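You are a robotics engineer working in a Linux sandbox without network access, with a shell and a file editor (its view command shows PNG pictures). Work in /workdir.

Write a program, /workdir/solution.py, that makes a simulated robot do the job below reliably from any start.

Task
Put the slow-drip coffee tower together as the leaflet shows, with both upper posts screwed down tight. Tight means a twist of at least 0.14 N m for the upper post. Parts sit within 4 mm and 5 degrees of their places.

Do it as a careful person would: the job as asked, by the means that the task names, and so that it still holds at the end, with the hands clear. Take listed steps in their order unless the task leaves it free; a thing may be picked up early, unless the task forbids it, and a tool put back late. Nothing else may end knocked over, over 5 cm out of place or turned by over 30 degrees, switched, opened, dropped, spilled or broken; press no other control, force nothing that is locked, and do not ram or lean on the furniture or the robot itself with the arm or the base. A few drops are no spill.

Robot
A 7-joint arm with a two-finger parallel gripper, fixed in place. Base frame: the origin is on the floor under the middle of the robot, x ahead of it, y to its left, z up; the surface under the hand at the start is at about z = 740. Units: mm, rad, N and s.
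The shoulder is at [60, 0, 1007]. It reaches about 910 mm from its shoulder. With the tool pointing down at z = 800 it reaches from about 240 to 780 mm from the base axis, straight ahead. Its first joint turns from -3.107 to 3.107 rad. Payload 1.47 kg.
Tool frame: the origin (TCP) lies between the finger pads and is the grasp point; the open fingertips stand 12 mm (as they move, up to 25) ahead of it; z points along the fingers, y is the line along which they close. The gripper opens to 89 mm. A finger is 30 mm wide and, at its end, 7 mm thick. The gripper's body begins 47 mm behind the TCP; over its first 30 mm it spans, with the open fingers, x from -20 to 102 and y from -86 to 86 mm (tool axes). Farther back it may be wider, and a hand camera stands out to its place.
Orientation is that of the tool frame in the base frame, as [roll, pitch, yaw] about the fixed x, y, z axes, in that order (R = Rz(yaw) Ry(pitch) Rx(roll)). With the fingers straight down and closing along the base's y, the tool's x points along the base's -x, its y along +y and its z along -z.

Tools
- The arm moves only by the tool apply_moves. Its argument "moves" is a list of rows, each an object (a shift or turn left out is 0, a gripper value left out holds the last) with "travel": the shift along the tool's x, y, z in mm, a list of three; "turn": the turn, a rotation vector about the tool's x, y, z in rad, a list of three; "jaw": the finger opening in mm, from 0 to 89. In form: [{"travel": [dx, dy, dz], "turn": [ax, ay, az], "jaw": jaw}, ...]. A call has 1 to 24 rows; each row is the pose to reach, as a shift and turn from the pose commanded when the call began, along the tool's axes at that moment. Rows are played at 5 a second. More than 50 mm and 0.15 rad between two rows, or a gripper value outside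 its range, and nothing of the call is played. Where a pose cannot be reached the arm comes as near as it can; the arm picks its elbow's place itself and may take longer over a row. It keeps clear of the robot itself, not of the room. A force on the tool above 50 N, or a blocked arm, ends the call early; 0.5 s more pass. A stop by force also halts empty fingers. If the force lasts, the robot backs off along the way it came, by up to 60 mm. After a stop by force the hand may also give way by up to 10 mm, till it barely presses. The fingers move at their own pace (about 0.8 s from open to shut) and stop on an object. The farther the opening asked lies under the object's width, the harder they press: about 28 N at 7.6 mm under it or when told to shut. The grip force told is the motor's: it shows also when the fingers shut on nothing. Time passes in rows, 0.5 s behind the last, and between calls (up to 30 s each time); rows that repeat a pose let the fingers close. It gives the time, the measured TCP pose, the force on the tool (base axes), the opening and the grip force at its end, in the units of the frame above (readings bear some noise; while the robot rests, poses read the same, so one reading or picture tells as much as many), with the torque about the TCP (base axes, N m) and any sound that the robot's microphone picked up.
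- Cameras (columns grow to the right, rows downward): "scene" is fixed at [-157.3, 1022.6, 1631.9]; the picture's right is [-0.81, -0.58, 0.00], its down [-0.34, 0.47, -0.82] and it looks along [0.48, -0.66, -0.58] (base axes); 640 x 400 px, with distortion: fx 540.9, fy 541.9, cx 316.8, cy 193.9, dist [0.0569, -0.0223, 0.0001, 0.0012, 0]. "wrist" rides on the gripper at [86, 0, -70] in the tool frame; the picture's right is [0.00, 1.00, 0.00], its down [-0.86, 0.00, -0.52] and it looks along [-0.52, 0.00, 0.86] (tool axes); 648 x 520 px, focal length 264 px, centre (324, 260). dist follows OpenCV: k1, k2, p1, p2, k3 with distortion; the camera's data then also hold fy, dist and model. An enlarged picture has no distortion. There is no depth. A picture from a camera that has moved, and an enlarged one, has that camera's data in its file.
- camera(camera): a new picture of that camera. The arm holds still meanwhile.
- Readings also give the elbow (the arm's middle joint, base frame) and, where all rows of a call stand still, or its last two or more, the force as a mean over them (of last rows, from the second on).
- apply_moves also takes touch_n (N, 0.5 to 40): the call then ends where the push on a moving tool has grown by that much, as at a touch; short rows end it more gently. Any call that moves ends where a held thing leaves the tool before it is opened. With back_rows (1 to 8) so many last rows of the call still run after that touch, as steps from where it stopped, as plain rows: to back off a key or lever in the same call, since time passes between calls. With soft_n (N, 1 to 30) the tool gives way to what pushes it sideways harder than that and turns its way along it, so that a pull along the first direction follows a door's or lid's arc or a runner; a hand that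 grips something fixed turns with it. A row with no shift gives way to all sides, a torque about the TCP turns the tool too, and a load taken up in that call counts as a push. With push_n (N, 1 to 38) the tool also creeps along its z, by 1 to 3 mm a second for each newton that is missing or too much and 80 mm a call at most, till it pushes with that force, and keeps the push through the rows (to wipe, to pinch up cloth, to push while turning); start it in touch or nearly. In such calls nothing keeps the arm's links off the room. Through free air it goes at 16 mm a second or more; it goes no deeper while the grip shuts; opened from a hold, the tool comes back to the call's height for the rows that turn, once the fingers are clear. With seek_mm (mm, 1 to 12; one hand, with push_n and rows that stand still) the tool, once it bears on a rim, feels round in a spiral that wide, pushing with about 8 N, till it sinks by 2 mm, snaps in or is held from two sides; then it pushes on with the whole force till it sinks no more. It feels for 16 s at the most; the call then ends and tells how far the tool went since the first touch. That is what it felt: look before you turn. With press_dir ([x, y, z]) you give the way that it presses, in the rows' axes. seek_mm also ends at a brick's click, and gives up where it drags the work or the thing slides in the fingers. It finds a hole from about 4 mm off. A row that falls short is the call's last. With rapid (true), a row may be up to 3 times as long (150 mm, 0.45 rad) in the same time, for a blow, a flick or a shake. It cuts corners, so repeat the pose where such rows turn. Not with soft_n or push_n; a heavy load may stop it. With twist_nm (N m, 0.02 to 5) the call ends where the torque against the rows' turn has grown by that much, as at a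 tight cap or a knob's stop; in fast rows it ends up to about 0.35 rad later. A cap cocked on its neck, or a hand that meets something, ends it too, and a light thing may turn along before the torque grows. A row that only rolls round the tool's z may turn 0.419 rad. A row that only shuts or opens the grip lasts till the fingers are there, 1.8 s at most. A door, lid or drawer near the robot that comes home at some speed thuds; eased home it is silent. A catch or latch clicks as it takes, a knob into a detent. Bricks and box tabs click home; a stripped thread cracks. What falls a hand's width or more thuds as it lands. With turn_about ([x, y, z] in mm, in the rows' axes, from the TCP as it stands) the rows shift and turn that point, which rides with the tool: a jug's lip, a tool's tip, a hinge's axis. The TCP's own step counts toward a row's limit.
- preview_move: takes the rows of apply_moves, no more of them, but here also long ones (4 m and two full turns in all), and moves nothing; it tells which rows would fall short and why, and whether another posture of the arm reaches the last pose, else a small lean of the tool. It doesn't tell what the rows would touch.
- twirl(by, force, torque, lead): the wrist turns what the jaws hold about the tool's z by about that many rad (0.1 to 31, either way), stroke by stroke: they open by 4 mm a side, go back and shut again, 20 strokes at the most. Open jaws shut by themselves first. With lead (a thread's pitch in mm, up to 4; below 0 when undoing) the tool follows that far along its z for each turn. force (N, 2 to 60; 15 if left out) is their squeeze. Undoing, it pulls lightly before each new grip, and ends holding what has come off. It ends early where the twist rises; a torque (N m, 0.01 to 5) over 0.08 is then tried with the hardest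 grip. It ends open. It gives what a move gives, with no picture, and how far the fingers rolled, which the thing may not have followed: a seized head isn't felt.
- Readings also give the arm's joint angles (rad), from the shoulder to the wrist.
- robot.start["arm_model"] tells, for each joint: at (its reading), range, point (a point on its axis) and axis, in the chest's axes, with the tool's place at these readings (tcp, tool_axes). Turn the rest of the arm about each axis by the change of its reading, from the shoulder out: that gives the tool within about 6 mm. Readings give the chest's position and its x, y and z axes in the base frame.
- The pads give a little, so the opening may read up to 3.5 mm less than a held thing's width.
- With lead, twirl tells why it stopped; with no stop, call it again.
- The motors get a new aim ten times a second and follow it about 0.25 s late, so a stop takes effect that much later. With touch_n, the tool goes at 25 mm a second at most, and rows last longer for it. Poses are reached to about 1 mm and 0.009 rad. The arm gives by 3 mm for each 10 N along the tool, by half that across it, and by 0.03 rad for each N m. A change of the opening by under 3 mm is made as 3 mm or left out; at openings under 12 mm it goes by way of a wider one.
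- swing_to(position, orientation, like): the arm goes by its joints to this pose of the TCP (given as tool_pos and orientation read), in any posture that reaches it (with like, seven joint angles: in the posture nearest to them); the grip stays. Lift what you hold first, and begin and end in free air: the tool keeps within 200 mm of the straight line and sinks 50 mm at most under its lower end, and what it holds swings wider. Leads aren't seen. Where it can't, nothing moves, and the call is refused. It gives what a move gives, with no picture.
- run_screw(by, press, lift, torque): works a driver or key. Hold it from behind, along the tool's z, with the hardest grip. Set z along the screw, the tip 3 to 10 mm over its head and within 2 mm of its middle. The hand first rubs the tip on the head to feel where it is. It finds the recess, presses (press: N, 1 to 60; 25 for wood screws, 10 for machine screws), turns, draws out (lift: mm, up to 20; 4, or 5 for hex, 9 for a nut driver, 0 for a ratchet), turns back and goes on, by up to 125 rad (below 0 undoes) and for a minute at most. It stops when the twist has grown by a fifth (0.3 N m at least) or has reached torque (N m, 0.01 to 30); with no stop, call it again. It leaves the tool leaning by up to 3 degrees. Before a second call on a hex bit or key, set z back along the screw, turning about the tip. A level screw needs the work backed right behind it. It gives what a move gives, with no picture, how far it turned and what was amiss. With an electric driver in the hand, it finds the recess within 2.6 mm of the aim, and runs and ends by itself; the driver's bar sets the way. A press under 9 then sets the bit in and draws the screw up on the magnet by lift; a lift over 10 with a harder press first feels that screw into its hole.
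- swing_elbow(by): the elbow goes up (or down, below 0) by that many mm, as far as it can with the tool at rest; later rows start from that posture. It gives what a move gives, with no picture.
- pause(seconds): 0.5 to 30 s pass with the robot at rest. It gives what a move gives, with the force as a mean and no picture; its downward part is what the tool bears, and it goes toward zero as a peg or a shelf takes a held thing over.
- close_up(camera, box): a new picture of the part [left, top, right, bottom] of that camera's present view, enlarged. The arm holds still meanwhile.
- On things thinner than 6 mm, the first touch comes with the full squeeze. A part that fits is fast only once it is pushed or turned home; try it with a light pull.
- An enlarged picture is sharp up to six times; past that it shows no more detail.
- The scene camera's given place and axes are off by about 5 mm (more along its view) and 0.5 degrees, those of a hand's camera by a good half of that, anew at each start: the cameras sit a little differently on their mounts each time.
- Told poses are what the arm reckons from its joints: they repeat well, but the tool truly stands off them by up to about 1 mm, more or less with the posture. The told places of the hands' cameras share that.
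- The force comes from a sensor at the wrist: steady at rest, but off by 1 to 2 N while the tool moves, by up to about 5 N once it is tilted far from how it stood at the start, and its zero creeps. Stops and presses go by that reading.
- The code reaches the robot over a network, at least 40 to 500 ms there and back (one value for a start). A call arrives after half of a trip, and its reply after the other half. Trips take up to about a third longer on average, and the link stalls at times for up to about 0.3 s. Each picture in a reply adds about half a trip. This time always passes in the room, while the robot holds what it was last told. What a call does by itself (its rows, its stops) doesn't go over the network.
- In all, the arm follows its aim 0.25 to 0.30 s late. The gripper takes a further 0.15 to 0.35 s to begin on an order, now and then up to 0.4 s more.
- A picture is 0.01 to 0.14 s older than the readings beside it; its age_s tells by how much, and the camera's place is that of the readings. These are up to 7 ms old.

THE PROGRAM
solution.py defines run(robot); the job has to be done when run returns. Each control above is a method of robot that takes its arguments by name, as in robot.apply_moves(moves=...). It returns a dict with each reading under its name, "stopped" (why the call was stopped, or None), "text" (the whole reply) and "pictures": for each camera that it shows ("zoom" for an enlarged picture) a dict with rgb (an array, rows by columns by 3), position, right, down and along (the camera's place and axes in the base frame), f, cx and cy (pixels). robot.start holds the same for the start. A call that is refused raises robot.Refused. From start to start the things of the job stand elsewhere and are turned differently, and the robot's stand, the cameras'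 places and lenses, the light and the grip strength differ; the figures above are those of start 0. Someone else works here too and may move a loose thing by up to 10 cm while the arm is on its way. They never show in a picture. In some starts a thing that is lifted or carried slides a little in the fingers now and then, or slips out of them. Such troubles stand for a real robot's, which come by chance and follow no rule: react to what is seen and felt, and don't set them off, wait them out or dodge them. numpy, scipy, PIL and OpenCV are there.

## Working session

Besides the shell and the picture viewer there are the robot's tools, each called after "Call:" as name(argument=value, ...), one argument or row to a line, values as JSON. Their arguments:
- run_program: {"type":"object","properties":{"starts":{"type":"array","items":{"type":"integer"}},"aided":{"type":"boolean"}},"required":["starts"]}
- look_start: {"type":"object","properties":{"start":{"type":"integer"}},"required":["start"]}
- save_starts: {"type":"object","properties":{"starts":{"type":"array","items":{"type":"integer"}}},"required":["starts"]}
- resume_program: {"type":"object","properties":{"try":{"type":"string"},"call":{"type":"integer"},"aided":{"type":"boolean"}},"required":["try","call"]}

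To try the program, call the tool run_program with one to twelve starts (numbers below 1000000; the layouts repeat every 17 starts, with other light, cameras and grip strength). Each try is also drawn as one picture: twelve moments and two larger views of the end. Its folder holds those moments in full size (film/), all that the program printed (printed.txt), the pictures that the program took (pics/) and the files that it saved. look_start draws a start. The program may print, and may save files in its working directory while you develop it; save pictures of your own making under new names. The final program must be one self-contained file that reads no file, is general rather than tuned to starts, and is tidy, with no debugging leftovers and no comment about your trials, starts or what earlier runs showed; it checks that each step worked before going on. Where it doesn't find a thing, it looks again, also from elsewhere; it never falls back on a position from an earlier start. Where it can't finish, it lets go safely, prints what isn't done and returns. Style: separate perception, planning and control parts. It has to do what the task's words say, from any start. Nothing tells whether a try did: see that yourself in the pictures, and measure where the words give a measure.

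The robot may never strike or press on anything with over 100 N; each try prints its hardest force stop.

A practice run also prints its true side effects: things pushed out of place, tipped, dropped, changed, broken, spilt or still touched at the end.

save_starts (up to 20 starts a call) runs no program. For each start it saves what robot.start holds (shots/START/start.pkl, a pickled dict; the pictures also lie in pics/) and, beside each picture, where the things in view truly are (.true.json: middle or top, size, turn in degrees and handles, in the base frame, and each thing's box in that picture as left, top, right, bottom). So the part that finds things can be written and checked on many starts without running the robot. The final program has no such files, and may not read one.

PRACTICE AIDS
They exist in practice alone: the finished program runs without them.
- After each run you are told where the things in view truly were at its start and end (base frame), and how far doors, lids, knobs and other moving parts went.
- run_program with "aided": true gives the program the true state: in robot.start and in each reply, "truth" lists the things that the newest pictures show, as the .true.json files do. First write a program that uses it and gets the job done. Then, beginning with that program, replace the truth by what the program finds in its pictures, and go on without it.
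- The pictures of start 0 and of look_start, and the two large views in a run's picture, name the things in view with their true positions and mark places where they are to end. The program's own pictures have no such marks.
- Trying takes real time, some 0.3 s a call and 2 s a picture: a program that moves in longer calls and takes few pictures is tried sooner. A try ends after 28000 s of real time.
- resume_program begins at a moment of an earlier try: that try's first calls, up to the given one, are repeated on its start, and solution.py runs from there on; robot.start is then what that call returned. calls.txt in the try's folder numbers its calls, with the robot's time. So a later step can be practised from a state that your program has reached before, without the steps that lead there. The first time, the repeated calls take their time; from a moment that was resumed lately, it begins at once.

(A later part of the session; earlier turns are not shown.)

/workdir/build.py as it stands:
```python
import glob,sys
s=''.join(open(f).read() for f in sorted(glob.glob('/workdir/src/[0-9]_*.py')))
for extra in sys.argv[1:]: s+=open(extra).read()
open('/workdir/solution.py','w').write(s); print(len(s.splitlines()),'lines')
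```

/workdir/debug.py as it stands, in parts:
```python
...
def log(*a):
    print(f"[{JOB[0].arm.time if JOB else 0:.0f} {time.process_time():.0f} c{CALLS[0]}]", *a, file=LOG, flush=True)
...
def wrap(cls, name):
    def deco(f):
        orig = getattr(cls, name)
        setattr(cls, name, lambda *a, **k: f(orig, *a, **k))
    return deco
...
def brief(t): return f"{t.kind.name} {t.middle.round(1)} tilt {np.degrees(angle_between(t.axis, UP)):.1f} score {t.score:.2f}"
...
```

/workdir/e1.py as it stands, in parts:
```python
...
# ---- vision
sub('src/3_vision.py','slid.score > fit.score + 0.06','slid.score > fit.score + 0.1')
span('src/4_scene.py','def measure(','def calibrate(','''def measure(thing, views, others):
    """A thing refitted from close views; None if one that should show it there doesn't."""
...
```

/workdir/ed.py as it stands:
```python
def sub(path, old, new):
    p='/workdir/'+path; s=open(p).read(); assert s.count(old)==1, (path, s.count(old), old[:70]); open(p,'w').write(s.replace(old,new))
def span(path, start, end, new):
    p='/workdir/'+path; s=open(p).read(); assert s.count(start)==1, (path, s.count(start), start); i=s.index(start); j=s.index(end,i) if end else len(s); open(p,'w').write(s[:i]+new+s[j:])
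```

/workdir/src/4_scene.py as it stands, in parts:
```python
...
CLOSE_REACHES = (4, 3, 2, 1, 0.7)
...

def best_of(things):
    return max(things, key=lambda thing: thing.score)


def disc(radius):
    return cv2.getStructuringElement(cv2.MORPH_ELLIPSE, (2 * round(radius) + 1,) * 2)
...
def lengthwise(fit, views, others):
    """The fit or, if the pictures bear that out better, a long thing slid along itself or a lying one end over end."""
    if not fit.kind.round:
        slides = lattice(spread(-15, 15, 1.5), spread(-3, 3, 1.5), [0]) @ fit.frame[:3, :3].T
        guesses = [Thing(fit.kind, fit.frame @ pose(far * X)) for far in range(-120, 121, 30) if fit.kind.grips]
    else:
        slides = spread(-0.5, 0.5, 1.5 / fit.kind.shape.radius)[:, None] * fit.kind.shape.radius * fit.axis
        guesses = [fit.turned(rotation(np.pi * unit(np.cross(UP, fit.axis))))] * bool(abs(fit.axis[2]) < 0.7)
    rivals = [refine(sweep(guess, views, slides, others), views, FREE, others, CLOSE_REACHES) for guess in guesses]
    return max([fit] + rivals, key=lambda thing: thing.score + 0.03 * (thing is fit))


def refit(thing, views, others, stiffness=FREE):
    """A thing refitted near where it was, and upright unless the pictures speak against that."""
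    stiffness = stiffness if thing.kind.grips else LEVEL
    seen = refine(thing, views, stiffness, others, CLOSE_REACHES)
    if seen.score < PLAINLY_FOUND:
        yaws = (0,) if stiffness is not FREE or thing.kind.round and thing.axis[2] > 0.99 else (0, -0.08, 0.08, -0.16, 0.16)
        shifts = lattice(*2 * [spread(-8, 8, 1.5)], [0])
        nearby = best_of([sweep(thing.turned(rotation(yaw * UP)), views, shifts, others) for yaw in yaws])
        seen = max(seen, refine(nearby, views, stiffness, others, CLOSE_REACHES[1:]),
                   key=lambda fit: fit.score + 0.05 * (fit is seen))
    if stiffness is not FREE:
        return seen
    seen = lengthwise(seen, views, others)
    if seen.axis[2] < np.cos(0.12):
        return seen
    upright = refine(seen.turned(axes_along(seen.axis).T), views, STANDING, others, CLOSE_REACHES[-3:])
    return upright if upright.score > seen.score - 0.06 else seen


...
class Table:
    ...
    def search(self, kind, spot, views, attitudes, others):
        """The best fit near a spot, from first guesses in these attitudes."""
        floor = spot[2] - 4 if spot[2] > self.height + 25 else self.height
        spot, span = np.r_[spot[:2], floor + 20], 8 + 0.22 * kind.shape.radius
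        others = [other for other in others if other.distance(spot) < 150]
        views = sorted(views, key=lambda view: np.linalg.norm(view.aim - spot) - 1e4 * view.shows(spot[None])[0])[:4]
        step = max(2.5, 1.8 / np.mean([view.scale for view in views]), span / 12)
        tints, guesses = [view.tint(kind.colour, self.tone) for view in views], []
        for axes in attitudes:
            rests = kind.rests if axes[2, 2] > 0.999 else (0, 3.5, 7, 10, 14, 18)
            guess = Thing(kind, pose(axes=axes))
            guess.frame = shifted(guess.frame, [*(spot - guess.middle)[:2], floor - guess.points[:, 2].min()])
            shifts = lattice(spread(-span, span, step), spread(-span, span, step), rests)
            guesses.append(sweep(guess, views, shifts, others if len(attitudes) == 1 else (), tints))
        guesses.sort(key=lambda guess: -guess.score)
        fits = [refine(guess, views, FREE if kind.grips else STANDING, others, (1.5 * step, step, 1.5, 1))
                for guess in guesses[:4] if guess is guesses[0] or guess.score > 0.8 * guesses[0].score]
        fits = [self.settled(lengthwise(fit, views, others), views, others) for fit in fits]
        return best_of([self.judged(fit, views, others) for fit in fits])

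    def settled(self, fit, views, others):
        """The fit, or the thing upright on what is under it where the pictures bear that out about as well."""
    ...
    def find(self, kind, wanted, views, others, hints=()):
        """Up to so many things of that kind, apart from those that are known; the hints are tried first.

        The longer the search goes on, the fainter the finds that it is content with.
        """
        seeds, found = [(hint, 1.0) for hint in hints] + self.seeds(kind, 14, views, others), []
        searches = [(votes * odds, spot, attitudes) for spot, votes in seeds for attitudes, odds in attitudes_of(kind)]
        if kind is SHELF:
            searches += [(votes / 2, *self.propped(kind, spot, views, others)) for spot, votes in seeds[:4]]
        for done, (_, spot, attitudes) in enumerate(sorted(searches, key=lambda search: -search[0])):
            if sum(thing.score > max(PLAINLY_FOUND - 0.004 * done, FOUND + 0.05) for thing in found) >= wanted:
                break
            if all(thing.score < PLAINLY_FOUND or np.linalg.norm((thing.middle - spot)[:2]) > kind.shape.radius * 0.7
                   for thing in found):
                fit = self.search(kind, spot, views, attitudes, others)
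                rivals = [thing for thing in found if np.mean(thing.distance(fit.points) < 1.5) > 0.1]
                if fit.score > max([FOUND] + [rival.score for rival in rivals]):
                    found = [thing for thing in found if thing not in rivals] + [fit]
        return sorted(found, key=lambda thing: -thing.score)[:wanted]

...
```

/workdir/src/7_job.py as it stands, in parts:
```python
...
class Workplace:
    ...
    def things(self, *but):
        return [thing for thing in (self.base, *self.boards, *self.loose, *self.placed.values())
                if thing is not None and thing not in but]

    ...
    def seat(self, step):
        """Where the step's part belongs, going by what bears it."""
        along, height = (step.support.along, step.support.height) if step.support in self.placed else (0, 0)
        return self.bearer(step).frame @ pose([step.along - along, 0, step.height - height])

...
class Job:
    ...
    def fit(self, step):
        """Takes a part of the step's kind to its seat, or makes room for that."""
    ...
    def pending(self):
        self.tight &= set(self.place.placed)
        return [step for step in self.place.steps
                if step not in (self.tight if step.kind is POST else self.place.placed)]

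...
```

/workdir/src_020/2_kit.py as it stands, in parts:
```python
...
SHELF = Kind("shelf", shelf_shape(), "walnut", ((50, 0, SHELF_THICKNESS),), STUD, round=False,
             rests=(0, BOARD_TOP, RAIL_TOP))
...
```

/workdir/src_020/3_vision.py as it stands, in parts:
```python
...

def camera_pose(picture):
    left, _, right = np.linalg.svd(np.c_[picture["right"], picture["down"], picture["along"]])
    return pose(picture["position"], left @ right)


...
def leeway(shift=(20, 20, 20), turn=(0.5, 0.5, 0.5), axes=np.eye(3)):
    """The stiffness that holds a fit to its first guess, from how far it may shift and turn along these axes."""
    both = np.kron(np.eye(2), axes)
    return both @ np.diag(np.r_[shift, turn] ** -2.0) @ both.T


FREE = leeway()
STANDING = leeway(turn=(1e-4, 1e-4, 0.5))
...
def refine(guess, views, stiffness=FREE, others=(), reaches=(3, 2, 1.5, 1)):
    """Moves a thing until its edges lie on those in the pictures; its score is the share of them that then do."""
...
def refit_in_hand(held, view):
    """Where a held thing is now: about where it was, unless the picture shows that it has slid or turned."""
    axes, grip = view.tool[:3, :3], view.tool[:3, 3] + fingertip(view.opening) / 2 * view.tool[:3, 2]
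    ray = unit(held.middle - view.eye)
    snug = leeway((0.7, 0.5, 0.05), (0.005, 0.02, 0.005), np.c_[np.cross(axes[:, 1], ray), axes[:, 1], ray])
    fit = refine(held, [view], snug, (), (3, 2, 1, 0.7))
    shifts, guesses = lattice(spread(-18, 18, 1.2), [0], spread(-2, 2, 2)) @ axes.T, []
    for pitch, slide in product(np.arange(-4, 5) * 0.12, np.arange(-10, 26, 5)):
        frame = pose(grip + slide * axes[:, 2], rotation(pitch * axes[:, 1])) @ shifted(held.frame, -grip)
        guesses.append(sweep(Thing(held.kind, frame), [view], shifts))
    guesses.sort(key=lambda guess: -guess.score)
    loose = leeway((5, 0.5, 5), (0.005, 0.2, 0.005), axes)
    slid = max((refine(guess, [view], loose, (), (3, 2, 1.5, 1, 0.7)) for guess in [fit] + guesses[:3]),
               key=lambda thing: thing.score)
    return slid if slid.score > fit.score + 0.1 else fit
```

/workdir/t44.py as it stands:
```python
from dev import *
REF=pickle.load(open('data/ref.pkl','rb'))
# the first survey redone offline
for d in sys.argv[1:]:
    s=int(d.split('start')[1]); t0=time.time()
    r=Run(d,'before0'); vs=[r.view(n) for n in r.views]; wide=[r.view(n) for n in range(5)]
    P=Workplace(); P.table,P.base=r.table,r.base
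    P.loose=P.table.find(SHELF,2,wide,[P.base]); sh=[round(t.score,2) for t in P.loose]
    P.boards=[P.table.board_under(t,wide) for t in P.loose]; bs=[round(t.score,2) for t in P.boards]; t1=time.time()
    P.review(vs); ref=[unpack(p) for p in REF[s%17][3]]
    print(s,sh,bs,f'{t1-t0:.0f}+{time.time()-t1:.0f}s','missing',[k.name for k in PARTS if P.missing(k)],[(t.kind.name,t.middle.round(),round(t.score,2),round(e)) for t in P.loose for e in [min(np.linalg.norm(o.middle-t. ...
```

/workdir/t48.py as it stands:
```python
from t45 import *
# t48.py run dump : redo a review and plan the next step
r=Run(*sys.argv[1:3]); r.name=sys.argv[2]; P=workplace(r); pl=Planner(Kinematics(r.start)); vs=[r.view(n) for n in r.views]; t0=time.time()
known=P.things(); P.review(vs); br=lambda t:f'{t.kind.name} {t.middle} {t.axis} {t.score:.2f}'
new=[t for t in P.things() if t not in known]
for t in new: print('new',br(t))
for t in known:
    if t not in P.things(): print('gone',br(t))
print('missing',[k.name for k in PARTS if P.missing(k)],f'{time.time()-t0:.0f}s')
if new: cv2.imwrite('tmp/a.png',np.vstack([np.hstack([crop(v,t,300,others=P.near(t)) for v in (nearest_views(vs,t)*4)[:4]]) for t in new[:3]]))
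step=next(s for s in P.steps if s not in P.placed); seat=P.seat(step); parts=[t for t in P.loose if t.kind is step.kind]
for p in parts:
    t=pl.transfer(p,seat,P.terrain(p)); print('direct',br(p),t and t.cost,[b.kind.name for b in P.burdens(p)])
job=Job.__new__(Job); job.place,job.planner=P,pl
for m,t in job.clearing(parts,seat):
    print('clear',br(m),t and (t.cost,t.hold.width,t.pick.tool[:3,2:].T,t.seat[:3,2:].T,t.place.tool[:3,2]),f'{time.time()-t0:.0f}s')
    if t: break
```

```bash
cd /workdir && cat > tmp/e.py <<'E'
from ed import *
span('src/4_scene.py','''        guesses.sort(key=lambda guess: -guess.score)
        fits = [refine(''','''        return best_of([self.judged''','''        guesses = ranked(guesses)[:4 if kind.round else 20]
        fits = [refine(guess, views, FREE if kind.grips else STANDING, others, (1.5 * step, step, 1.5, 1))
                for guess in guesses if guess is guesses[0] or guess.score > 0.78 * guesses[0].score]
        fits = [self.settled(lengthwise(fit, views, others), views, others) for fit in ranked(fits)[:4]]
''')
sub('src/4_scene.py','return sorted(found, key=lambda thing: -thing.score)[:wanted]','return ranked(found)[:wanted]')
sub('src/4_scene.py','''def best_of(things):
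    return max(things, key=lambda thing: thing.score)


''','')
sub('src/3_vision.py','''def camera_pose(picture):''','''def ranked(things):
    return sorted(things, key=lambda thing: -thing.score)


def best_of(things, favourite=None, by=0.0):
    """The thing with the best score; a favourite has to be beaten by so much."""
    return max(things, key=lambda thing: thing.score + by * (thing is favourite))


def camera_pose(picture):''')
span('src/3_vision.py','''    guesses.sort(key=lambda guess: -guess.score)
    loose''',None,'''    loose = leeway((5, 0.5, 5), (0.005, 0.2, 0.005), axes)
    slid = [refine(guess, [view], loose, (), (3, 2, 1.5, 1, 0.7)) for guess in [fit] + ranked(guesses)[:3]]
    return best_of([fit] + slid, fit, 0.1)
''')
sub('src/4_scene.py','max([fit] + rivals, key=lambda thing: thing.score + 0.03 * (thing is fit))','best_of([fit] + rivals, fit, 0.03)')
sub('src/4_scene.py','''        seen = max(seen, refine(nearby, views, stiffness, others, CLOSE_REACHES[1:]),
                   key=lambda fit: fit.score + 0.05 * (fit is seen))''','''        seen = best_of([seen, refine(nearby, views, stiffness, others, CLOSE_REACHES[1:])], seen, 0.05)''')
sub('src/4_scene.py','return upright if upright.score > seen.score - 0.06 else seen','return best_of([upright, seen], upright, 0.06)')
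E
PYTHONPATH=. python3 tmp/e.py; python3 t48.py 022_start115 before4; python3 t44.py 022_start102 022_start129
cat > inject.py <<'E'

# ---- practice only: opens the fingers on purpose to exercise the recovery
RNG = [None]; FUSE = [None]; DROPPED = Counter(); MAXT[0] = 45
class Dropper:
    def __init__(s, r): s.r = r
    def __getattr__(s, n): return getattr(s.r, n)
    def apply_moves(s, moves, **k):
        if FUSE[0] is None or k or "jaw" in moves[0] or not JOB[0].hold: return s.r.apply_moves(moves=moves, **k)
        if FUSE[0] >= len(moves):
            FUSE[0] -= len(moves); return s.r.apply_moves(moves=moves, **k)
        n, FUSE[0] = FUSE[0], None
        moves = [dict(m) for m in moves[:n + 3]]; moves[n]["jaw"] = min(89, JOB[0].hold.width + 14)
        s.r.apply_moves(moves=moves); reply = s.r.apply_moves(moves=[{"jaw": 0.0}]); log("  INJECT", JOB[0].hold.kind.name, reply["tool_pos"])
        return {**reply, "stopped": "injected slipped"}
@wrap(Job, "take")
def _(orig, self, part, tr):
    if RNG[0] is None: RNG[0] = np.random.default_rng(int(abs(self.place.base.frame[0, 3]) * 1000)); self.arm.robot = Dropper(self.arm.robot)
    FUSE[0] = None; orig(self, part, tr); step = self.pending()[0]
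    if DROPPED[step] < 1 + (step.kind is SHELF) and RNG[0].random() < (1 if step.kind is SHELF else 0.25) and tr.seat[2, 3] > 0 and np.allclose(tr.seat, self.place.seat(step)):
        DROPPED[step] += 1; FUSE[0] = int(RNG[0].integers(4, 22))
E
cat >> debug.py <<'E'
@wrap(Job, "finish")
def _(orig, self):
    import resource; log("memory", resource.getrusage(resource.RUSAGE_SELF).ru_maxrss // 1024); return orig(self)
@wrap(Workplace, "verify")
def _(orig, self, part, close, views):
    known, b = self.things(), brief(part); orig(self, part, close, views); log("    verify", [v.number for v in close], b, "->", f"{part.score:.2f}" if part in self.loose else "gone")
    for t in self.things():
        if t not in known: log("    new", brief(t))
E
```

```text
new shelf [528.53 344.26 775.28] [ 0.67 -0.75  0.  ] 0.76
missing [] 19s
direct shelf [528.53 344.26 775.28] [ 0.67 -0.75  0.  ] 0.76 None []
clear shelf [528.53 344.26 775.28] [ 0.67 -0.75  0.  ] 0.76 (np.float64(10.511624053375407), 8.0, array([[ -0.37,  -0.33,  -0.87],
       [457.92, 281.3 , 809.65]]), array([[ -0.66,  -0.49,   0.57],
       [ 92.63, 609.45, 770.42]]), array([-0.7 ,  0.11, -0.71])) 25s
102 [np.float64(0.81), np.float64(0.79)] [0.57, 0.72] 6+24s missing [] []
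129 [np.float64(0.85), np.float64(0.81)] [0.7, 0.52] 6+46s missing [] [('cylinder', array([835.,  43., 761.]), np.float64(0.54), 2)]
```

```bash
cd /workdir && python3 build.py debug.py; free -m | head -2
```

```text
2293 lines
               total        used        free      shared  buff/cache   available
Mem:            3984         351        3543          13         318        3633
```

Call:
run_program(
  starts=[102,109,115,116,117,118,120,121,123,125,129,130],
)

```text
start 102: the program ran to its end; ended at 744 s after 307 calls; force stops 0; side effects: drip basket is still touched; picture: runs/023_start102/film.png
truly, at the start (base frame, mm): tower base middle [522.0, 74.0, 793.0], turned -152.0 degrees; drip server middle [369.0, 248.0, 772.0], turned 34.0 degrees; server funnel middle [365.0, 435.0, 759.0], turned -154.0 degrees; grounds cylinder middle [537.0, 350.0, 786.0], turned -90.0 degrees; drip spreader middle [518.0, 515.0, 753.0], turned -4.0 degrees; drip valve middle [444.0, 293.0, 767.0], turned 88.0 degrees; water globe middle [537.0, 265.0, 790.0], turned -90.0 degrees; globe lid middle [467.0, 350.0, 764.0], turned -90.0 degrees; post finial middle [416.0, 524.0, 752.0], turned 2.0 degrees; tower shelf middle [610.0, 350.0, 762.0], turned -90.0 degrees; drip server middle [370.0, -129.0, 772.0], turned 178.0 degrees; server funnel middle [396.0, -221.0, 759.0], turned 73.0 degrees; grounds cylinder middle [497.0, -412.0, 774.0], turned -32.0 degrees; drip spreader middle [414.0, -403.0, 753.0], turned -67.0 degrees; drip valve middle [428.0, -83.0, 757.0], turned -33.0 degrees; water globe middle [499.0, -94.0, 766.0], turned 63.0 degrees
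truly, at the end (base frame, mm): tower base middle [522.0, 74.0, 793.0], turned -152.0 degrees; drip server middle [563.0, 95.0, 774.0], turned -20.0 degrees; server funnel middle [563.0, 95.0, 799.0], turned 162.0 degrees; grounds cylinder middle [484.0, 52.0, 864.0], turned -118.0 degrees; drip spreader middle [518.0, 515.0, 753.0], turned -4.0 degrees; drip valve middle [444.0, 293.0, 767.0], turned 88.0 degrees; water globe middle [537.0, 265.0, 790.0], turned -90.0 degrees; globe lid middle [467.0, 350.0, 764.0], turned -90.0 degrees; post finial middle [416.0, 524.0, 752.0], turned 2.0 degrees; tower shelf middle [523.0, 74.0, 829.0], turned -152.0 degrees; drip server middle [484.0, 53.0, 774.0], turned -151.0 degrees; server funnel middle [484.0, 53.0, 799.0], turned 104.0 degrees; grounds cylinder middle [497.0, -412.0, 774.0], turned -32.0 degrees; drip spreader middle [414.0, -403.0, 753.0], turned -67.0 degrees; drip valve middle [428.0, -83.0, 757.0], turned -33.0 degrees; water globe middle [499.0, -94.0, 766.0], turned 63.0 degrees
))
                                       ~^^^^^^^^^^^^^^^
TypeError: _() takes 3 positional arguments but 4 were given

0 troubles

start 109: the program ran to its end; ended at 1530 s after 740 calls; force stops 0; side effects: none; picture: runs/023_start109/film.png
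truly, at the start (base frame, mm): tower base middle [452.0, 143.0, 793.0], turned -28.0 degrees; drip server middle [291.0, 319.0, 768.0], turned -133.0 degrees; server funnel middle [400.0, 393.0, 759.0], turned 55.0 degrees; grounds cylinder middle [487.0, 400.0, 786.0], turned -90.0 degrees; drip spreader middle [412.0, 539.0, 760.0], turned 161.0 degrees; drip valve middle [417.0, 315.0, 769.0], turned -90.0 degrees; water globe middle [487.0, 315.0, 790.0], turned -90.0 degrees; globe lid middle [278.0, 453.0, 754.0], turned -112.0 degrees; post finial middle [357.0, 573.0, 752.0], turned -79.0 degrees; tower shelf middle [560.0, 400.0, 762.0], turned -90.0 degrees; drip server middle [316.0, -58.0, 769.0], turned -37.0 degrees; server funnel middle [347.0, -200.0, 759.0], turned -90.0 degrees; grounds cylinder middle [421.0, -170.0, 771.0], turned 76.0 degrees; drip spreader middle [351.0, -329.0, 763.0], turned 91.0 degrees; drip valve middle [391.0, -123.0, 762.0], turned 60.0 degrees; water globe middle [400.0, -78.0, 784.0], turned 100.0 degrees
truly, at the end (base frame, mm): tower base middle [453.0, 143.0, 793.0], turned -28.0 degrees; drip server middle [414.0, 165.0, 774.0], turned -130.0 degrees; server funnel middle [493.0, 122.0, 799.0], turned 27.0 degrees; grounds cylinder middle [494.0, 122.0, 851.0], turned -120.0 degrees; drip valve middle [493.0, 123.0, 927.0], turned -121.0 degrees; water globe middle [494.0, 123.0, 966.0], turned -97.0 degrees; globe lid middle [494.0, 122.0, 1007.0], turned -88.0 degrees; post finial middle [358.0, 194.0, 938.0], turned 13.0 degrees; tower shelf middle [453.0, 143.0, 829.0], turned 152.0 degrees; drip server middle [493.0, 122.0, 774.0], turned 109.0 degrees; server funnel middle [414.0, 165.0, 799.0],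 turned -44.0 degrees; grounds cylinder middle [413.0, 164.0, 851.0], turned 14.0 degrees; drip valve middle [413.0, 165.0, 927.0], turned -40.0 degrees; water globe middle [413.0, 165.0, 966.0], turned 144.0 degrees; globe lid middle [413.0, 165.0, 1007.0], turned -134.0 degrees; post finial middle [548.0, 92.0, 938.0], turned -145.0 degrees
The tower is complete.
0 troubles

start 115: the program ran to its end; ended at 1624 s after 602 calls; force stops 0; side effects: none; picture: runs/023_start115/film.png
truly, at the start (base frame, mm): tower base middle [385.0, 467.0, 793.0], turned -40.0 degrees; drip server middle [-79.0, 609.0, 762.0], turned -136.0 degrees; server funnel middle [104.0, 588.0, 759.0], turned -150.0 degrees; grounds cylinder middle [167.0, 663.0, 786.0], turned -45.0 degrees; drip spreader middle [6.0, 699.0, 759.0], turned 153.0 degrees; drip valve middle [178.0, 553.0, 769.0], turned -45.0 degrees; water globe middle [227.0, 603.0, 790.0], turned -45.0 degrees; globe lid middle [101.0, 460.0, 759.0], turned 131.0 degrees; post finial middle [60.0, 798.0, 752.0], turned 94.0 degrees; tower shelf middle [219.0, 714.0, 762.0], turned -45.0 degrees; drip server middle [411.0, 198.0, 772.0], turned 35.0 degrees; server funnel middle [493.0, 139.0, 759.0], turned -45.0 degrees; grounds cylinder middle [631.0, 50.0, 774.0], turned -88.0 degrees; drip spreader middle [553.0, 79.0, 763.0], turned -45.0 degrees; drip valve middle [379.0, 267.0, 757.0], turned 137.0 degrees; water globe middle [532.0, 299.0, 790.0], turned -45.0 degrees
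truly, at the end (base frame, mm): tower base middle [385.0, 467.0, 793.0], turned -40.0 degrees; server funnel middle [352.0, 497.0, 799.0], turned -171.0 degrees; grounds cylinder middle [420.0, 439.0, 851.0], turned -10.0 degrees; drip spreader middle [352.0, 499.0, 886.0], turned 80.0 degrees; drip valve middle [352.0, 497.0, 927.0], turned -48.0 degrees; water globe middle [227.0, 603.0, 790.0], turned -45.0 degrees; globe lid middle [101.0, 460.0, 759.0], turned 131.0 degrees; post finial middle [60.0, 798.0, 752.0], turned 94.0 degrees; tower shelf middle [386.0, 468.0, 829.0], turned -41.0 degrees; drip server middle [420.0, 438.0, 774.0], turned 136.0 degrees; server funnel middle [419.0, 438.0, 799.0], turned 3.0 degrees; grounds cylinder middle [352.0, 497.0, 851.0], turned 7.0 degrees; drip spreader middle [421.0, 440.0, 886.0], turned -11.0 degrees; drip valve middle [421.0, 439.0, 927.0], turned 142.0 degrees; water globe middle [532.0, 299.0, 790.0], turned -45.0 degrees; globe lid middle [542.0, 189.0, 764.0], turned -45.0 degrees
                                                ^^^^^^^^^^^^^^^^^^^^^^^^^^^^^^^^^^^^^^^
RuntimeError: too many troubles

6 troubles

start 116: the program ran to its end; ended at 1423 s after 680 calls; force stops 0; side effects: none; picture: runs/023_start116/film.png
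truly, at the start (base frame, mm): tower base middle [481.0, -17.0, 793.0], turned -149.0 degrees; drip server middle [298.0, 208.0, 769.0], turned -80.0 degrees; server funnel middle [347.0, 300.0, 759.0], turned -90.0 degrees; grounds cylinder middle [487.0, 300.0, 786.0], turned -90.0 degrees; drip spreader middle [505.0, 468.0, 753.0], turned -118.0 degrees; drip valve middle [294.0, 357.0, 757.0], turned 159.0 degrees; water globe middle [487.0, 215.0, 790.0], turned -90.0 degrees; globe lid middle [417.0, 300.0, 764.0], turned -90.0 degrees; post finial middle [364.0, 458.0, 752.0], turned 136.0 degrees; tower shelf middle [560.0, 300.0, 762.0], turned -90.0 degrees; drip server middle [335.0, -194.0, 772.0], turned 125.0 degrees; server funnel middle [347.0, -300.0, 759.0], turned -90.0 degrees; grounds cylinder middle [481.0, -336.0, 784.0], turned 92.0 degrees; drip spreader middle [418.0, -369.0, 763.0], turned 142.0 degrees; drip valve middle [425.0, -251.0, 767.0], turned 153.0 degrees; water globe middle [445.0, -181.0, 784.0], turned -146.0 degrees
truly, at the end (base frame, mm): tower base middle [481.0, -17.0, 793.0], turned -149.0 degrees; drip server middle [521.0, 6.0, 774.0], turned 150.0 degrees; server funnel middle [522.0, 6.0, 799.0], turned -134.0 degrees; grounds cylinder middle [521.0, 5.0, 851.0], turned -138.0 degrees; drip spreader middle [522.0, 5.0, 886.0], turned -34.0 degrees; drip valve middle [522.0, 5.0, 927.0], turned 101.0 degrees; water globe middle [523.0, 5.0, 966.0], turned -119.0 degrees; globe lid middle [445.0, -40.0, 1007.0], turned -139.0 degrees; post finial middle [574.0, 38.0, 938.0], turned 135.0 degrees; tower shelf middle [482.0, -17.0, 922.0], turned -149.0 degrees; drip server middle [443.0, -41.0, 774.0], turned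 170.0 degrees; server funnel middle [443.0, -42.0, 799.0], turned -45.0 degrees; grounds cylinder middle [444.0, -41.0, 851.0], turned 147.0 degrees; drip spreader middle [445.0, -41.0, 886.0], turned -176.0 degrees; drip valve middle [444.0, -40.0, 927.0], turned -165.0 degrees; water globe middle [445.0, -40.0, 966.0], turned -119.0 degrees
The tower is complete.
0 troubles

start 117: the program ran to its end; ended at 1648 s after 754 calls; force stops 0; side effects: none; picture: runs/023_start117/film.png
truly, at the start (base frame, mm): tower base middle [395.0, 423.0, 793.0], turned 74.0 degrees; drip server middle [116.0, 506.0, 772.0], turned 14.0 degrees; server funnel middle [-28.0, 551.0, 749.0], turned -65.0 degrees; grounds cylinder middle [184.0, 682.0, 775.0], turned -157.0 degrees; drip spreader middle [43.0, 630.0, 763.0], turned 99.0 degrees; drip valve middle [171.0, 466.0, 767.0], turned -2.0 degrees; water globe middle [274.0, 571.0, 790.0], turned -42.0 degrees; globe lid middle [164.0, 577.0, 764.0], turned -42.0 degrees; post finial middle [97.0, 715.0, 752.0], turned 101.0 degrees; tower shelf middle [261.0, 683.0, 762.0], turned -43.0 degrees; drip server middle [409.0, 189.0, 769.0], turned 130.0 degrees; server funnel middle [560.0, 125.0, 759.0], turned 128.0 degrees; grounds cylinder middle [627.0, 203.0, 786.0], turned -45.0 degrees; drip spreader middle [766.0, 106.0, 753.0], turned -24.0 degrees; drip valve middle [515.0, 309.0, 757.0], turned -168.0 degrees; water globe middle [567.0, 263.0, 790.0], turned -45.0 degrees
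truly, at the end (base frame, mm): tower base middle [395.0, 423.0, 793.0], turned 74.0 degrees; drip server middle [408.0, 466.0, 774.0], turned -50.0 degrees; server funnel middle [408.0, 466.0, 799.0], turned -80.0 degrees; grounds cylinder middle [407.0, 466.0, 851.0], turned 85.0 degrees; drip spreader middle [384.0, 380.0, 886.0], turned 56.0 degrees; drip valve middle [409.0, 467.0, 927.0], turned -16.0 degrees; water globe middle [409.0, 466.0, 966.0], turned -58.0 degrees; globe lid middle [383.0, 381.0, 1007.0], turned -67.0 degrees; post finial middle [424.0, 527.0, 938.0], turned 26.0 degrees; tower shelf middle [395.0, 423.0, 922.0], turned -106.0 degrees; drip server middle [383.0, 380.0, 774.0], turned -140.0 degrees; server funnel middle [383.0, 380.0, 799.0], turned 158.0 degrees; grounds cylinder middle [383.0, 380.0, 851.0], turned 15.0 degrees; drip spreader middle [408.0, 466.0, 886.0], turned -3.0 degrees; drip valve middle [383.0, 381.0, 927.0], turned -107.0 degrees; water globe middle [383.0, 380.0, 966.0], turned -24.0 degrees
The tower is complete.
2 troubles

start 118: the program ran to its end; ended at 1462 s after 659 calls; force stops 0; side effects: none; picture: runs/023_start118/film.png
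truly, at the start (base frame, mm): tower base middle [418.0, 402.0, 793.0], turned -138.0 degrees; drip server middle [223.0, 425.0, 772.0], turned 96.0 degrees; server funnel middle [122.0, 472.0, 759.0], turned -125.0 degrees; grounds cylinder middle [238.0, 592.0, 786.0], turned -45.0 degrees; drip spreader middle [31.0, 587.0, 758.0], turned -15.0 degrees; drip valve middle [236.0, 512.0, 767.0], turned -140.0 degrees; water globe middle [298.0, 532.0, 790.0], turned -45.0 degrees; globe lid middle [189.0, 542.0, 764.0], turned -45.0 degrees; post finial middle [175.0, 606.0, 762.0], turned 149.0 degrees; tower shelf middle [290.0, 643.0, 762.0], turned -45.0 degrees; drip server middle [462.0, 109.0, 769.0], turned -180.0 degrees; server funnel middle [637.0, 60.0, 759.0], turned -71.0 degrees; grounds cylinder middle [602.0, 136.0, 784.0], turned 127.0 degrees; drip spreader middle [752.0, 59.0, 760.0], turned 89.0 degrees; drip valve middle [454.0, 216.0, 757.0], turned -179.0 degrees; water globe middle [608.0, 232.0, 790.0], turned -45.0 degrees
truly, at the end (base frame, mm): tower base middle [418.0, 403.0, 793.0], turned -138.0 degrees; drip server middle [385.0, 373.0, 774.0], turned 66.0 degrees; server funnel middle [385.0, 373.0, 799.0], turned -152.0 degrees; grounds cylinder middle [385.0, 374.0, 851.0], turned -94.0 degrees; drip spreader middle [385.0, 375.0, 886.0], turned -51.0 degrees; drip valve middle [452.0, 435.0, 927.0], turned -151.0 degrees; water globe middle [384.0, 375.0, 966.0], turned -58.0 degrees; globe lid middle [385.0, 375.0, 1007.0], turned -71.0 degrees; post finial middle [338.0, 332.0, 938.0], turned 119.0 degrees; tower shelf middle [418.0, 404.0, 829.0], turned -138.0 degrees; drip server middle [452.0, 434.0, 774.0],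 turned -143.0 degrees; server funnel middle [452.0, 434.0, 799.0], turned -8.0 degrees; grounds cylinder middle [452.0, 435.0, 851.0], turned -176.0 degrees; drip spreader middle [453.0, 436.0, 886.0], turned -148.0 degrees; drip valve middle [385.0, 374.0, 927.0], turned -148.0 degrees; water globe middle [452.0, 435.0, 966.0], turned -22.0 degrees
The tower is complete.
0 troubles

start 120: the program ran to its end; ended at 1595 s after 750 calls; force stops 0; side effects: none; picture: runs/023_start120/film.png
truly, at the start (base frame, mm): tower base middle [411.0, 456.0, 793.0], turned 42.0 degrees; drip server middle [52.0, 479.0, 762.0], turned -136.0 degrees; server funnel middle [-83.0, 655.0, 749.0], turned 11.0 degrees; grounds cylinder middle [167.0, 663.0, 786.0], turned -45.0 degrees; drip spreader middle [34.0, 590.0, 763.0], turned -3.0 degrees; drip valve middle [143.0, 554.0, 767.0], turned -89.0 degrees; water globe middle [227.0, 603.0, 790.0], turned -45.0 degrees; globe lid middle [-49.0, 576.0, 754.0], turned 124.0 degrees; post finial middle [12.0, 725.0, 749.0], turned -2.0 degrees; tower shelf middle [219.0, 714.0, 762.0], turned -45.0 degrees; drip server middle [433.0, 200.0, 772.0], turned -45.0 degrees; server funnel middle [493.0, 139.0, 759.0], turned -45.0 degrees; grounds cylinder middle [626.0, 39.0, 774.0], turned -77.0 degrees; drip spreader middle [577.0, 94.0, 763.0], turned -128.0 degrees; drip valve middle [402.0, 251.0, 757.0], turned -153.0 degrees; water globe middle [532.0, 299.0, 790.0], turned -45.0 degrees
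truly, at the end (base frame, mm): tower base middle [411.0, 456.0, 793.0], turned 42.0 degrees; drip server middle [445.0, 486.0, 774.0], turned -155.0 degrees; server funnel middle [445.0, 485.0, 799.0], turned -85.0 degrees; grounds cylinder middle [378.0, 427.0, 851.0], turned -77.0 degrees; drip spreader middle [378.0, 427.0, 886.0], turned -42.0 degrees; drip valve middle [445.0, 487.0, 927.0], turned -103.0 degrees; water globe middle [444.0, 487.0, 966.0], turned -63.0 degrees; globe lid middle [444.0, 486.0, 1007.0], turned 59.0 degrees; post finial middle [491.0, 528.0, 938.0], turned -4.0 degrees; tower shelf middle [411.0, 457.0, 922.0], turned -138.0 degrees; drip server middle [378.0, 426.0, 774.0], turned -75.0 degrees; server funnel middle [379.0, 427.0, 799.0], turned -6.0 degrees; grounds cylinder middle [445.0, 487.0, 851.0], turned -25.0 degrees; drip spreader middle [445.0, 486.0, 886.0], turned -96.0 degrees; drip valve middle [378.0, 427.0, 927.0], turned -130.0 degrees; water globe middle [378.0, 427.0, 966.0], turned -21.0 degrees
The tower is complete.
1 troubles

start 121: the program ran to its end; ended at 1573 s after 628 calls; force stops 0; side effects: none; picture: runs/023_start121/film.png
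truly, at the start (base frame, mm): tower base middle [607.0, 177.0, 793.0], turned -27.0 degrees; drip server middle [490.0, 377.0, 772.0], turned -76.0 degrees; server funnel middle [475.0, 461.0, 759.0], turned -157.0 degrees; grounds cylinder middle [637.0, 450.0, 786.0], turned -90.0 degrees; drip spreader middle [594.0, 634.0, 753.0], turned -81.0 degrees; drip valve middle [567.0, 413.0, 767.0], turned -75.0 degrees; water globe middle [637.0, 365.0, 790.0], turned -90.0 degrees; globe lid middle [443.0, 574.0, 755.0], turned 1.0 degrees; post finial middle [554.0, 490.0, 762.0], turned 22.0 degrees; tower shelf middle [710.0, 450.0, 762.0], turned -90.0 degrees; drip server middle [497.0, -65.0, 772.0], turned -90.0 degrees; server funnel middle [497.0, -150.0, 759.0], turned -90.0 degrees; grounds cylinder middle [637.0, -150.0, 786.0], turned -90.0 degrees; drip spreader middle [497.0, -235.0, 763.0], turned -90.0 degrees; drip valve middle [624.0, -87.0, 767.0], turned -81.0 degrees; water globe middle [623.0, 28.0, 774.0], turned 174.0 degrees
truly, at the end (base frame, mm): tower base middle [607.0, 177.0, 793.0], turned -27.0 degrees; drip server middle [568.0, 197.0, 774.0], turned -122.0 degrees; server funnel middle [567.0, 198.0, 799.0], turned -178.0 degrees; grounds cylinder middle [648.0, 157.0, 851.0], turned -136.0 degrees; drip spreader middle [566.0, 197.0, 886.0], turned -102.0 degrees; drip valve middle [568.0, 198.0, 927.0], turned -141.0 degrees; water globe middle [569.0, 198.0, 966.0], turned -104.0 degrees; globe lid middle [569.0, 198.0, 1007.0], turned -24.0 degrees; post finial middle [511.0, 225.0, 938.0], turned -3.0 degrees; tower shelf middle [607.0, 177.0, 829.0], turned 153.0 degrees; drip server middle [648.0, 156.0, 774.0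], turned -30.0 degrees; server funnel middle [648.0, 156.0, 799.0], turned -66.0 degrees; grounds cylinder middle [567.0, 197.0, 851.0], turned -62.0 degrees; drip spreader middle [649.0, 156.0, 886.0], turned -48.0 degrees; drip valve middle [648.0, 157.0, 927.0], turned -52.0 degrees; water globe middle [647.0, 157.0, 966.0], turned -170.0 degrees
The tower is complete.
0 troubles

start 123: the program ran to its end; ended at 756 s after 305 calls; force stops 0; side effects: drip basket is still touched; picture: runs/023_start123/film.png
truly, at the start (base frame, mm): tower base middle [487.0, 326.0, 793.0], turned -132.0 degrees; drip server middle [136.0, 384.0, 762.0], turned -177.0 degrees; server funnel middle [64.0, 463.0, 749.0], turned 163.0 degrees; grounds cylinder middle [244.0, 585.0, 786.0], turned -47.0 degrees; drip spreader middle [59.0, 651.0, 753.0], turned -135.0 degrees; drip valve middle [6.0, 506.0, 757.0], turned 62.0 degrees; water globe middle [302.0, 524.0, 790.0], turned -47.0 degrees; globe lid middle [197.0, 516.0, 764.0], turned 135.0 degrees; post finial middle [96.0, 550.0, 762.0], turned 25.0 degrees; tower shelf middle [297.0, 635.0, 762.0], turned -47.0 degrees; drip server middle [470.0, 149.0, 772.0], turned 165.0 degrees; server funnel middle [595.0, 37.0, 759.0], turned -139.0 degrees; grounds cylinder middle [662.0, 168.0, 786.0], turned -45.0 degrees; drip spreader middle [762.0, 68.0, 759.0], turned 152.0 degrees; drip valve middle [587.0, 161.0, 767.0], turned 57.0 degrees; water globe middle [602.0, 228.0, 790.0], turned -45.0 degrees
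truly, at the end (base frame, mm): tower base middle [487.0, 327.0, 793.0], turned -132.0 degrees; drip server middle [517.0, 360.0, 774.0], turned -144.0 degrees; server funnel middle [517.0, 360.0, 799.0], turned 139.0 degrees; grounds cylinder middle [244.0, 585.0, 786.0], turned -47.0 degrees; drip spreader middle [59.0, 651.0, 753.0], turned -135.0 degrees; drip valve middle [6.0, 506.0, 757.0], turned 62.0 degrees; water globe middle [302.0, 524.0, 790.0], turned -47.0 degrees; globe lid middle [197.0, 516.0, 764.0], turned 135.0 degrees; post finial middle [96.0, 550.0, 762.0], turned 25.0 degrees; tower shelf middle [297.0, 635.0, 762.0], turned -47.0 degrees; drip server middle [457.0, 294.0, 774.0], turned -173.0 degrees; server funnel middle [458.0, 294.0, 799.0], turned -102.0 degrees; grounds cylinder middle [458.0, 293.0, 851.0], turned -8.0 degrees; drip spreader middle [763.0, 68.0, 759.0], turned 152.0 degrees; drip valve middle [587.0, 162.0, 767.0], turned 57.0 degrees; water globe middle [602.0, 228.0, 790.0], turned -45.0 degrees
))
                                       ~^^^^^^^^^^^^^^^
TypeError: _() takes 3 positional arguments but 4 were given

0 troubles

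start 125: the program ran to its end; ended at 2148 s after 884 calls; force stops 0; side effects: none; picture: runs/023_start125/film.png
truly, at the start (base frame, mm): tower base middle [455.0, 458.0, 793.0], turned 43.0 degrees; drip server middle [199.0, 504.0, 772.0], turned -45.0 degrees; server funnel middle [139.0, 564.0, 759.0], turned -45.0 degrees; grounds cylinder middle [238.0, 663.0, 786.0], turned -45.0 degrees; drip spreader middle [119.0, 647.0, 763.0], turned -146.0 degrees; drip valve middle [130.0, 465.0, 757.0], turned -96.0 degrees; water globe middle [396.0, 520.0, 766.0], turned -171.0 degrees; globe lid middle [189.0, 613.0, 764.0], turned -45.0 degrees; post finial middle [24.0, 664.0, 752.0], turned -65.0 degrees; tower shelf middle [290.0, 714.0, 762.0], turned -45.0 degrees; drip server middle [503.0, 200.0, 772.0], turned -45.0 degrees; server funnel middle [643.0, 92.0, 759.0], turned 16.0 degrees; grounds cylinder middle [662.0, 239.0, 786.0], turned -45.0 degrees; drip spreader middle [735.0, 65.0, 753.0], turned 33.0 degrees; drip valve middle [469.0, 265.0, 757.0], turned -22.0 degrees; water globe middle [602.0, 299.0, 790.0], turned -45.0 degrees
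truly, at the end (base frame, mm): tower base middle [453.0, 457.0, 793.0], turned 42.0 degrees; drip server middle [421.0, 427.0, 774.0], turned -84.0 degrees; server funnel middle [421.0, 427.0, 799.0], turned -69.0 degrees; grounds cylinder middle [421.0, 428.0, 851.0], turned -66.0 degrees; drip spreader middle [420.0, 428.0, 886.0], turned 176.0 degrees; drip valve middle [487.0, 488.0, 927.0], turned -114.0 degrees; water globe middle [396.0, 520.0, 766.0], turned -171.0 degrees; globe lid middle [189.0, 613.0, 764.0], turned -45.0 degrees; post finial middle [373.0, 384.0, 938.0], turned 24.0 degrees; tower shelf middle [454.0, 458.0, 829.0], turned -137.0 degrees; drip server middle [487.0, 487.0, 774.0], turned 38.0 degrees; server funnel middle [487.0, 487.0, 799.0], turned 55.0 degrees; grounds cylinder middle [487.0, 489.0, 851.0], turned 33.0 degrees; drip spreader middle [488.0, 489.0, 886.0], turned -55.0 degrees; drip valve middle [421.0, 428.0, 927.0], turned 3.0 degrees; water globe middle [602.0, 299.0, 790.0], turned -45.0 degrees
                                                ^^^^^^^^^^^^^^^^^^^^^^^^^^^^^^^^^^^^^^^
RuntimeError: too many troubles

7 troubles

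start 129: the program ran to its end; ended at 1678 s after 780 calls; force stops 0; side effects: none; picture: runs/023_start129/film.png
truly, at the start (base frame, mm): tower base middle [456.0, 415.0, 793.0], turned -131.0 degrees; drip server middle [200.0, 436.0, 770.0], turned 140.0 degrees; server funnel middle [109.0, 491.0, 749.0], turned 41.0 degrees; grounds cylinder middle [273.0, 627.0, 786.0], turned -45.0 degrees; drip spreader middle [57.0, 622.0, 753.0], turned 70.0 degrees; drip valve middle [284.0, 518.0, 769.0], turned -45.0 degrees; water globe middle [334.0, 567.0, 790.0], turned -45.0 degrees; globe lid middle [224.0, 578.0, 764.0], turned -45.0 degrees; post finial middle [191.0, 618.0, 762.0], turned 97.0 degrees; tower shelf middle [325.0, 679.0, 762.0], turned -45.0 degrees; drip server middle [521.0, 159.0, 772.0], turned -127.0 degrees; server funnel middle [599.0, 106.0, 759.0], turned -54.0 degrees; grounds cylinder middle [835.0, 44.0, 762.0], turned -142.0 degrees; drip spreader middle [790.0, 62.0, 753.0], turned 110.0 degrees; drip valve middle [469.0, 255.0, 757.0], turned -74.0 degrees; water globe middle [661.0, 175.0, 777.0], turned -152.0 degrees
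truly, at the end (base frame, mm): tower base middle [457.0, 416.0, 793.0], turned -131.0 degrees; drip server middle [428.0, 382.0, 774.0], turned 140.0 degrees; server funnel middle [486.0, 449.0, 799.0], turned 23.0 degrees; grounds cylinder middle [428.0, 383.0, 851.0], turned -86.0 degrees; drip spreader middle [428.0, 383.0, 886.0], turned 25.0 degrees; drip valve middle [486.0, 452.0, 927.0], turned -58.0 degrees; water globe middle [428.0, 383.0, 966.0], turned -67.0 degrees; globe lid middle [428.0, 384.0, 1007.0], turned -81.0 degrees; post finial middle [386.0, 334.0, 938.0], turned 66.0 degrees; tower shelf middle [457.0, 417.0, 829.0], turned -131.0 degrees; drip server middle [486.0, 450.0, 774.0], turned -127.0 degrees; server funnel middle [428.0, 381.0, 799.0], turned -27.0 degrees; grounds cylinder middle [486.0, 452.0, 851.0], turned 1.0 degrees; drip spreader middle [486.0, 452.0, 886.0], turned 140.0 degrees; drip valve middle [428.0, 383.0, 927.0], turned -119.0 degrees; water globe middle [487.0, 451.0, 966.0], turned -51.0 degrees
The tower is complete.
0 troubles

start 130: the program ran to its end; ended at 1475 s after 716 calls; force stops 0; side effects: none; picture: runs/023_start130/film.png
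truly, at the start (base frame, mm): tower base middle [470.0, 111.0, 793.0], turned -94.0 degrees; drip server middle [347.0, 315.0, 772.0], turned -90.0 degrees; server funnel middle [280.0, 438.0, 749.0], turned -72.0 degrees; grounds cylinder middle [487.0, 400.0, 786.0], turned -90.0 degrees; drip spreader middle [442.0, 548.0, 753.0], turned 100.0 degrees; drip valve middle [364.0, 372.0, 767.0], turned 92.0 degrees; water globe middle [487.0, 315.0, 790.0], turned -90.0 degrees; globe lid middle [417.0, 400.0, 764.0], turned -90.0 degrees; post finial middle [372.0, 505.0, 762.0], turned -107.0 degrees; tower shelf middle [560.0, 400.0, 762.0], turned -90.0 degrees; drip server middle [347.0, -115.0, 772.0], turned -90.0 degrees; server funnel middle [458.0, -371.0, 749.0], turned 161.0 degrees; grounds cylinder middle [516.0, -139.0, 774.0], turned 3.0 degrees; drip spreader middle [389.0, -271.0, 763.0], turned 68.0 degrees; drip valve middle [497.0, -91.0, 767.0], turned -24.0 degrees; water globe middle [358.0, -18.0, 774.0], turned -61.0 degrees
truly, at the end (base frame, mm): tower base middle [470.0, 111.0, 793.0], turned -94.0 degrees; drip server middle [474.0, 156.0, 774.0], turned -92.0 degrees; server funnel middle [467.0, 66.0, 799.0], turned -47.0 degrees; grounds cylinder middle [475.0, 157.0, 851.0], turned -89.0 degrees; drip spreader middle [475.0, 157.0, 886.0], turned 70.0 degrees; drip valve middle [475.0, 156.0, 927.0], turned 67.0 degrees; water globe middle [475.0, 156.0, 966.0], turned -115.0 degrees; globe lid middle [475.0, 156.0, 1007.0], turned -116.0 degrees; post finial middle [478.0, 219.0, 938.0], turned -145.0 degrees; tower shelf middle [471.0, 111.0, 829.0], turned -94.0 degrees; drip server middle [468.0, 66.0, 774.0], turned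 7.0 degrees; server funnel middle [474.0, 156.0, 799.0], turned 80.0 degrees; grounds cylinder middle [468.0, 67.0, 851.0], turned -87.0 degrees; drip spreader middle [468.0, 67.0, 886.0], turned 128.0 degrees; drip valve middle [469.0, 66.0, 927.0], turned -5.0 degrees; water globe middle [469.0, 66.0, 966.0], turned -41.0 degrees
The tower is complete.
2 troubles
```

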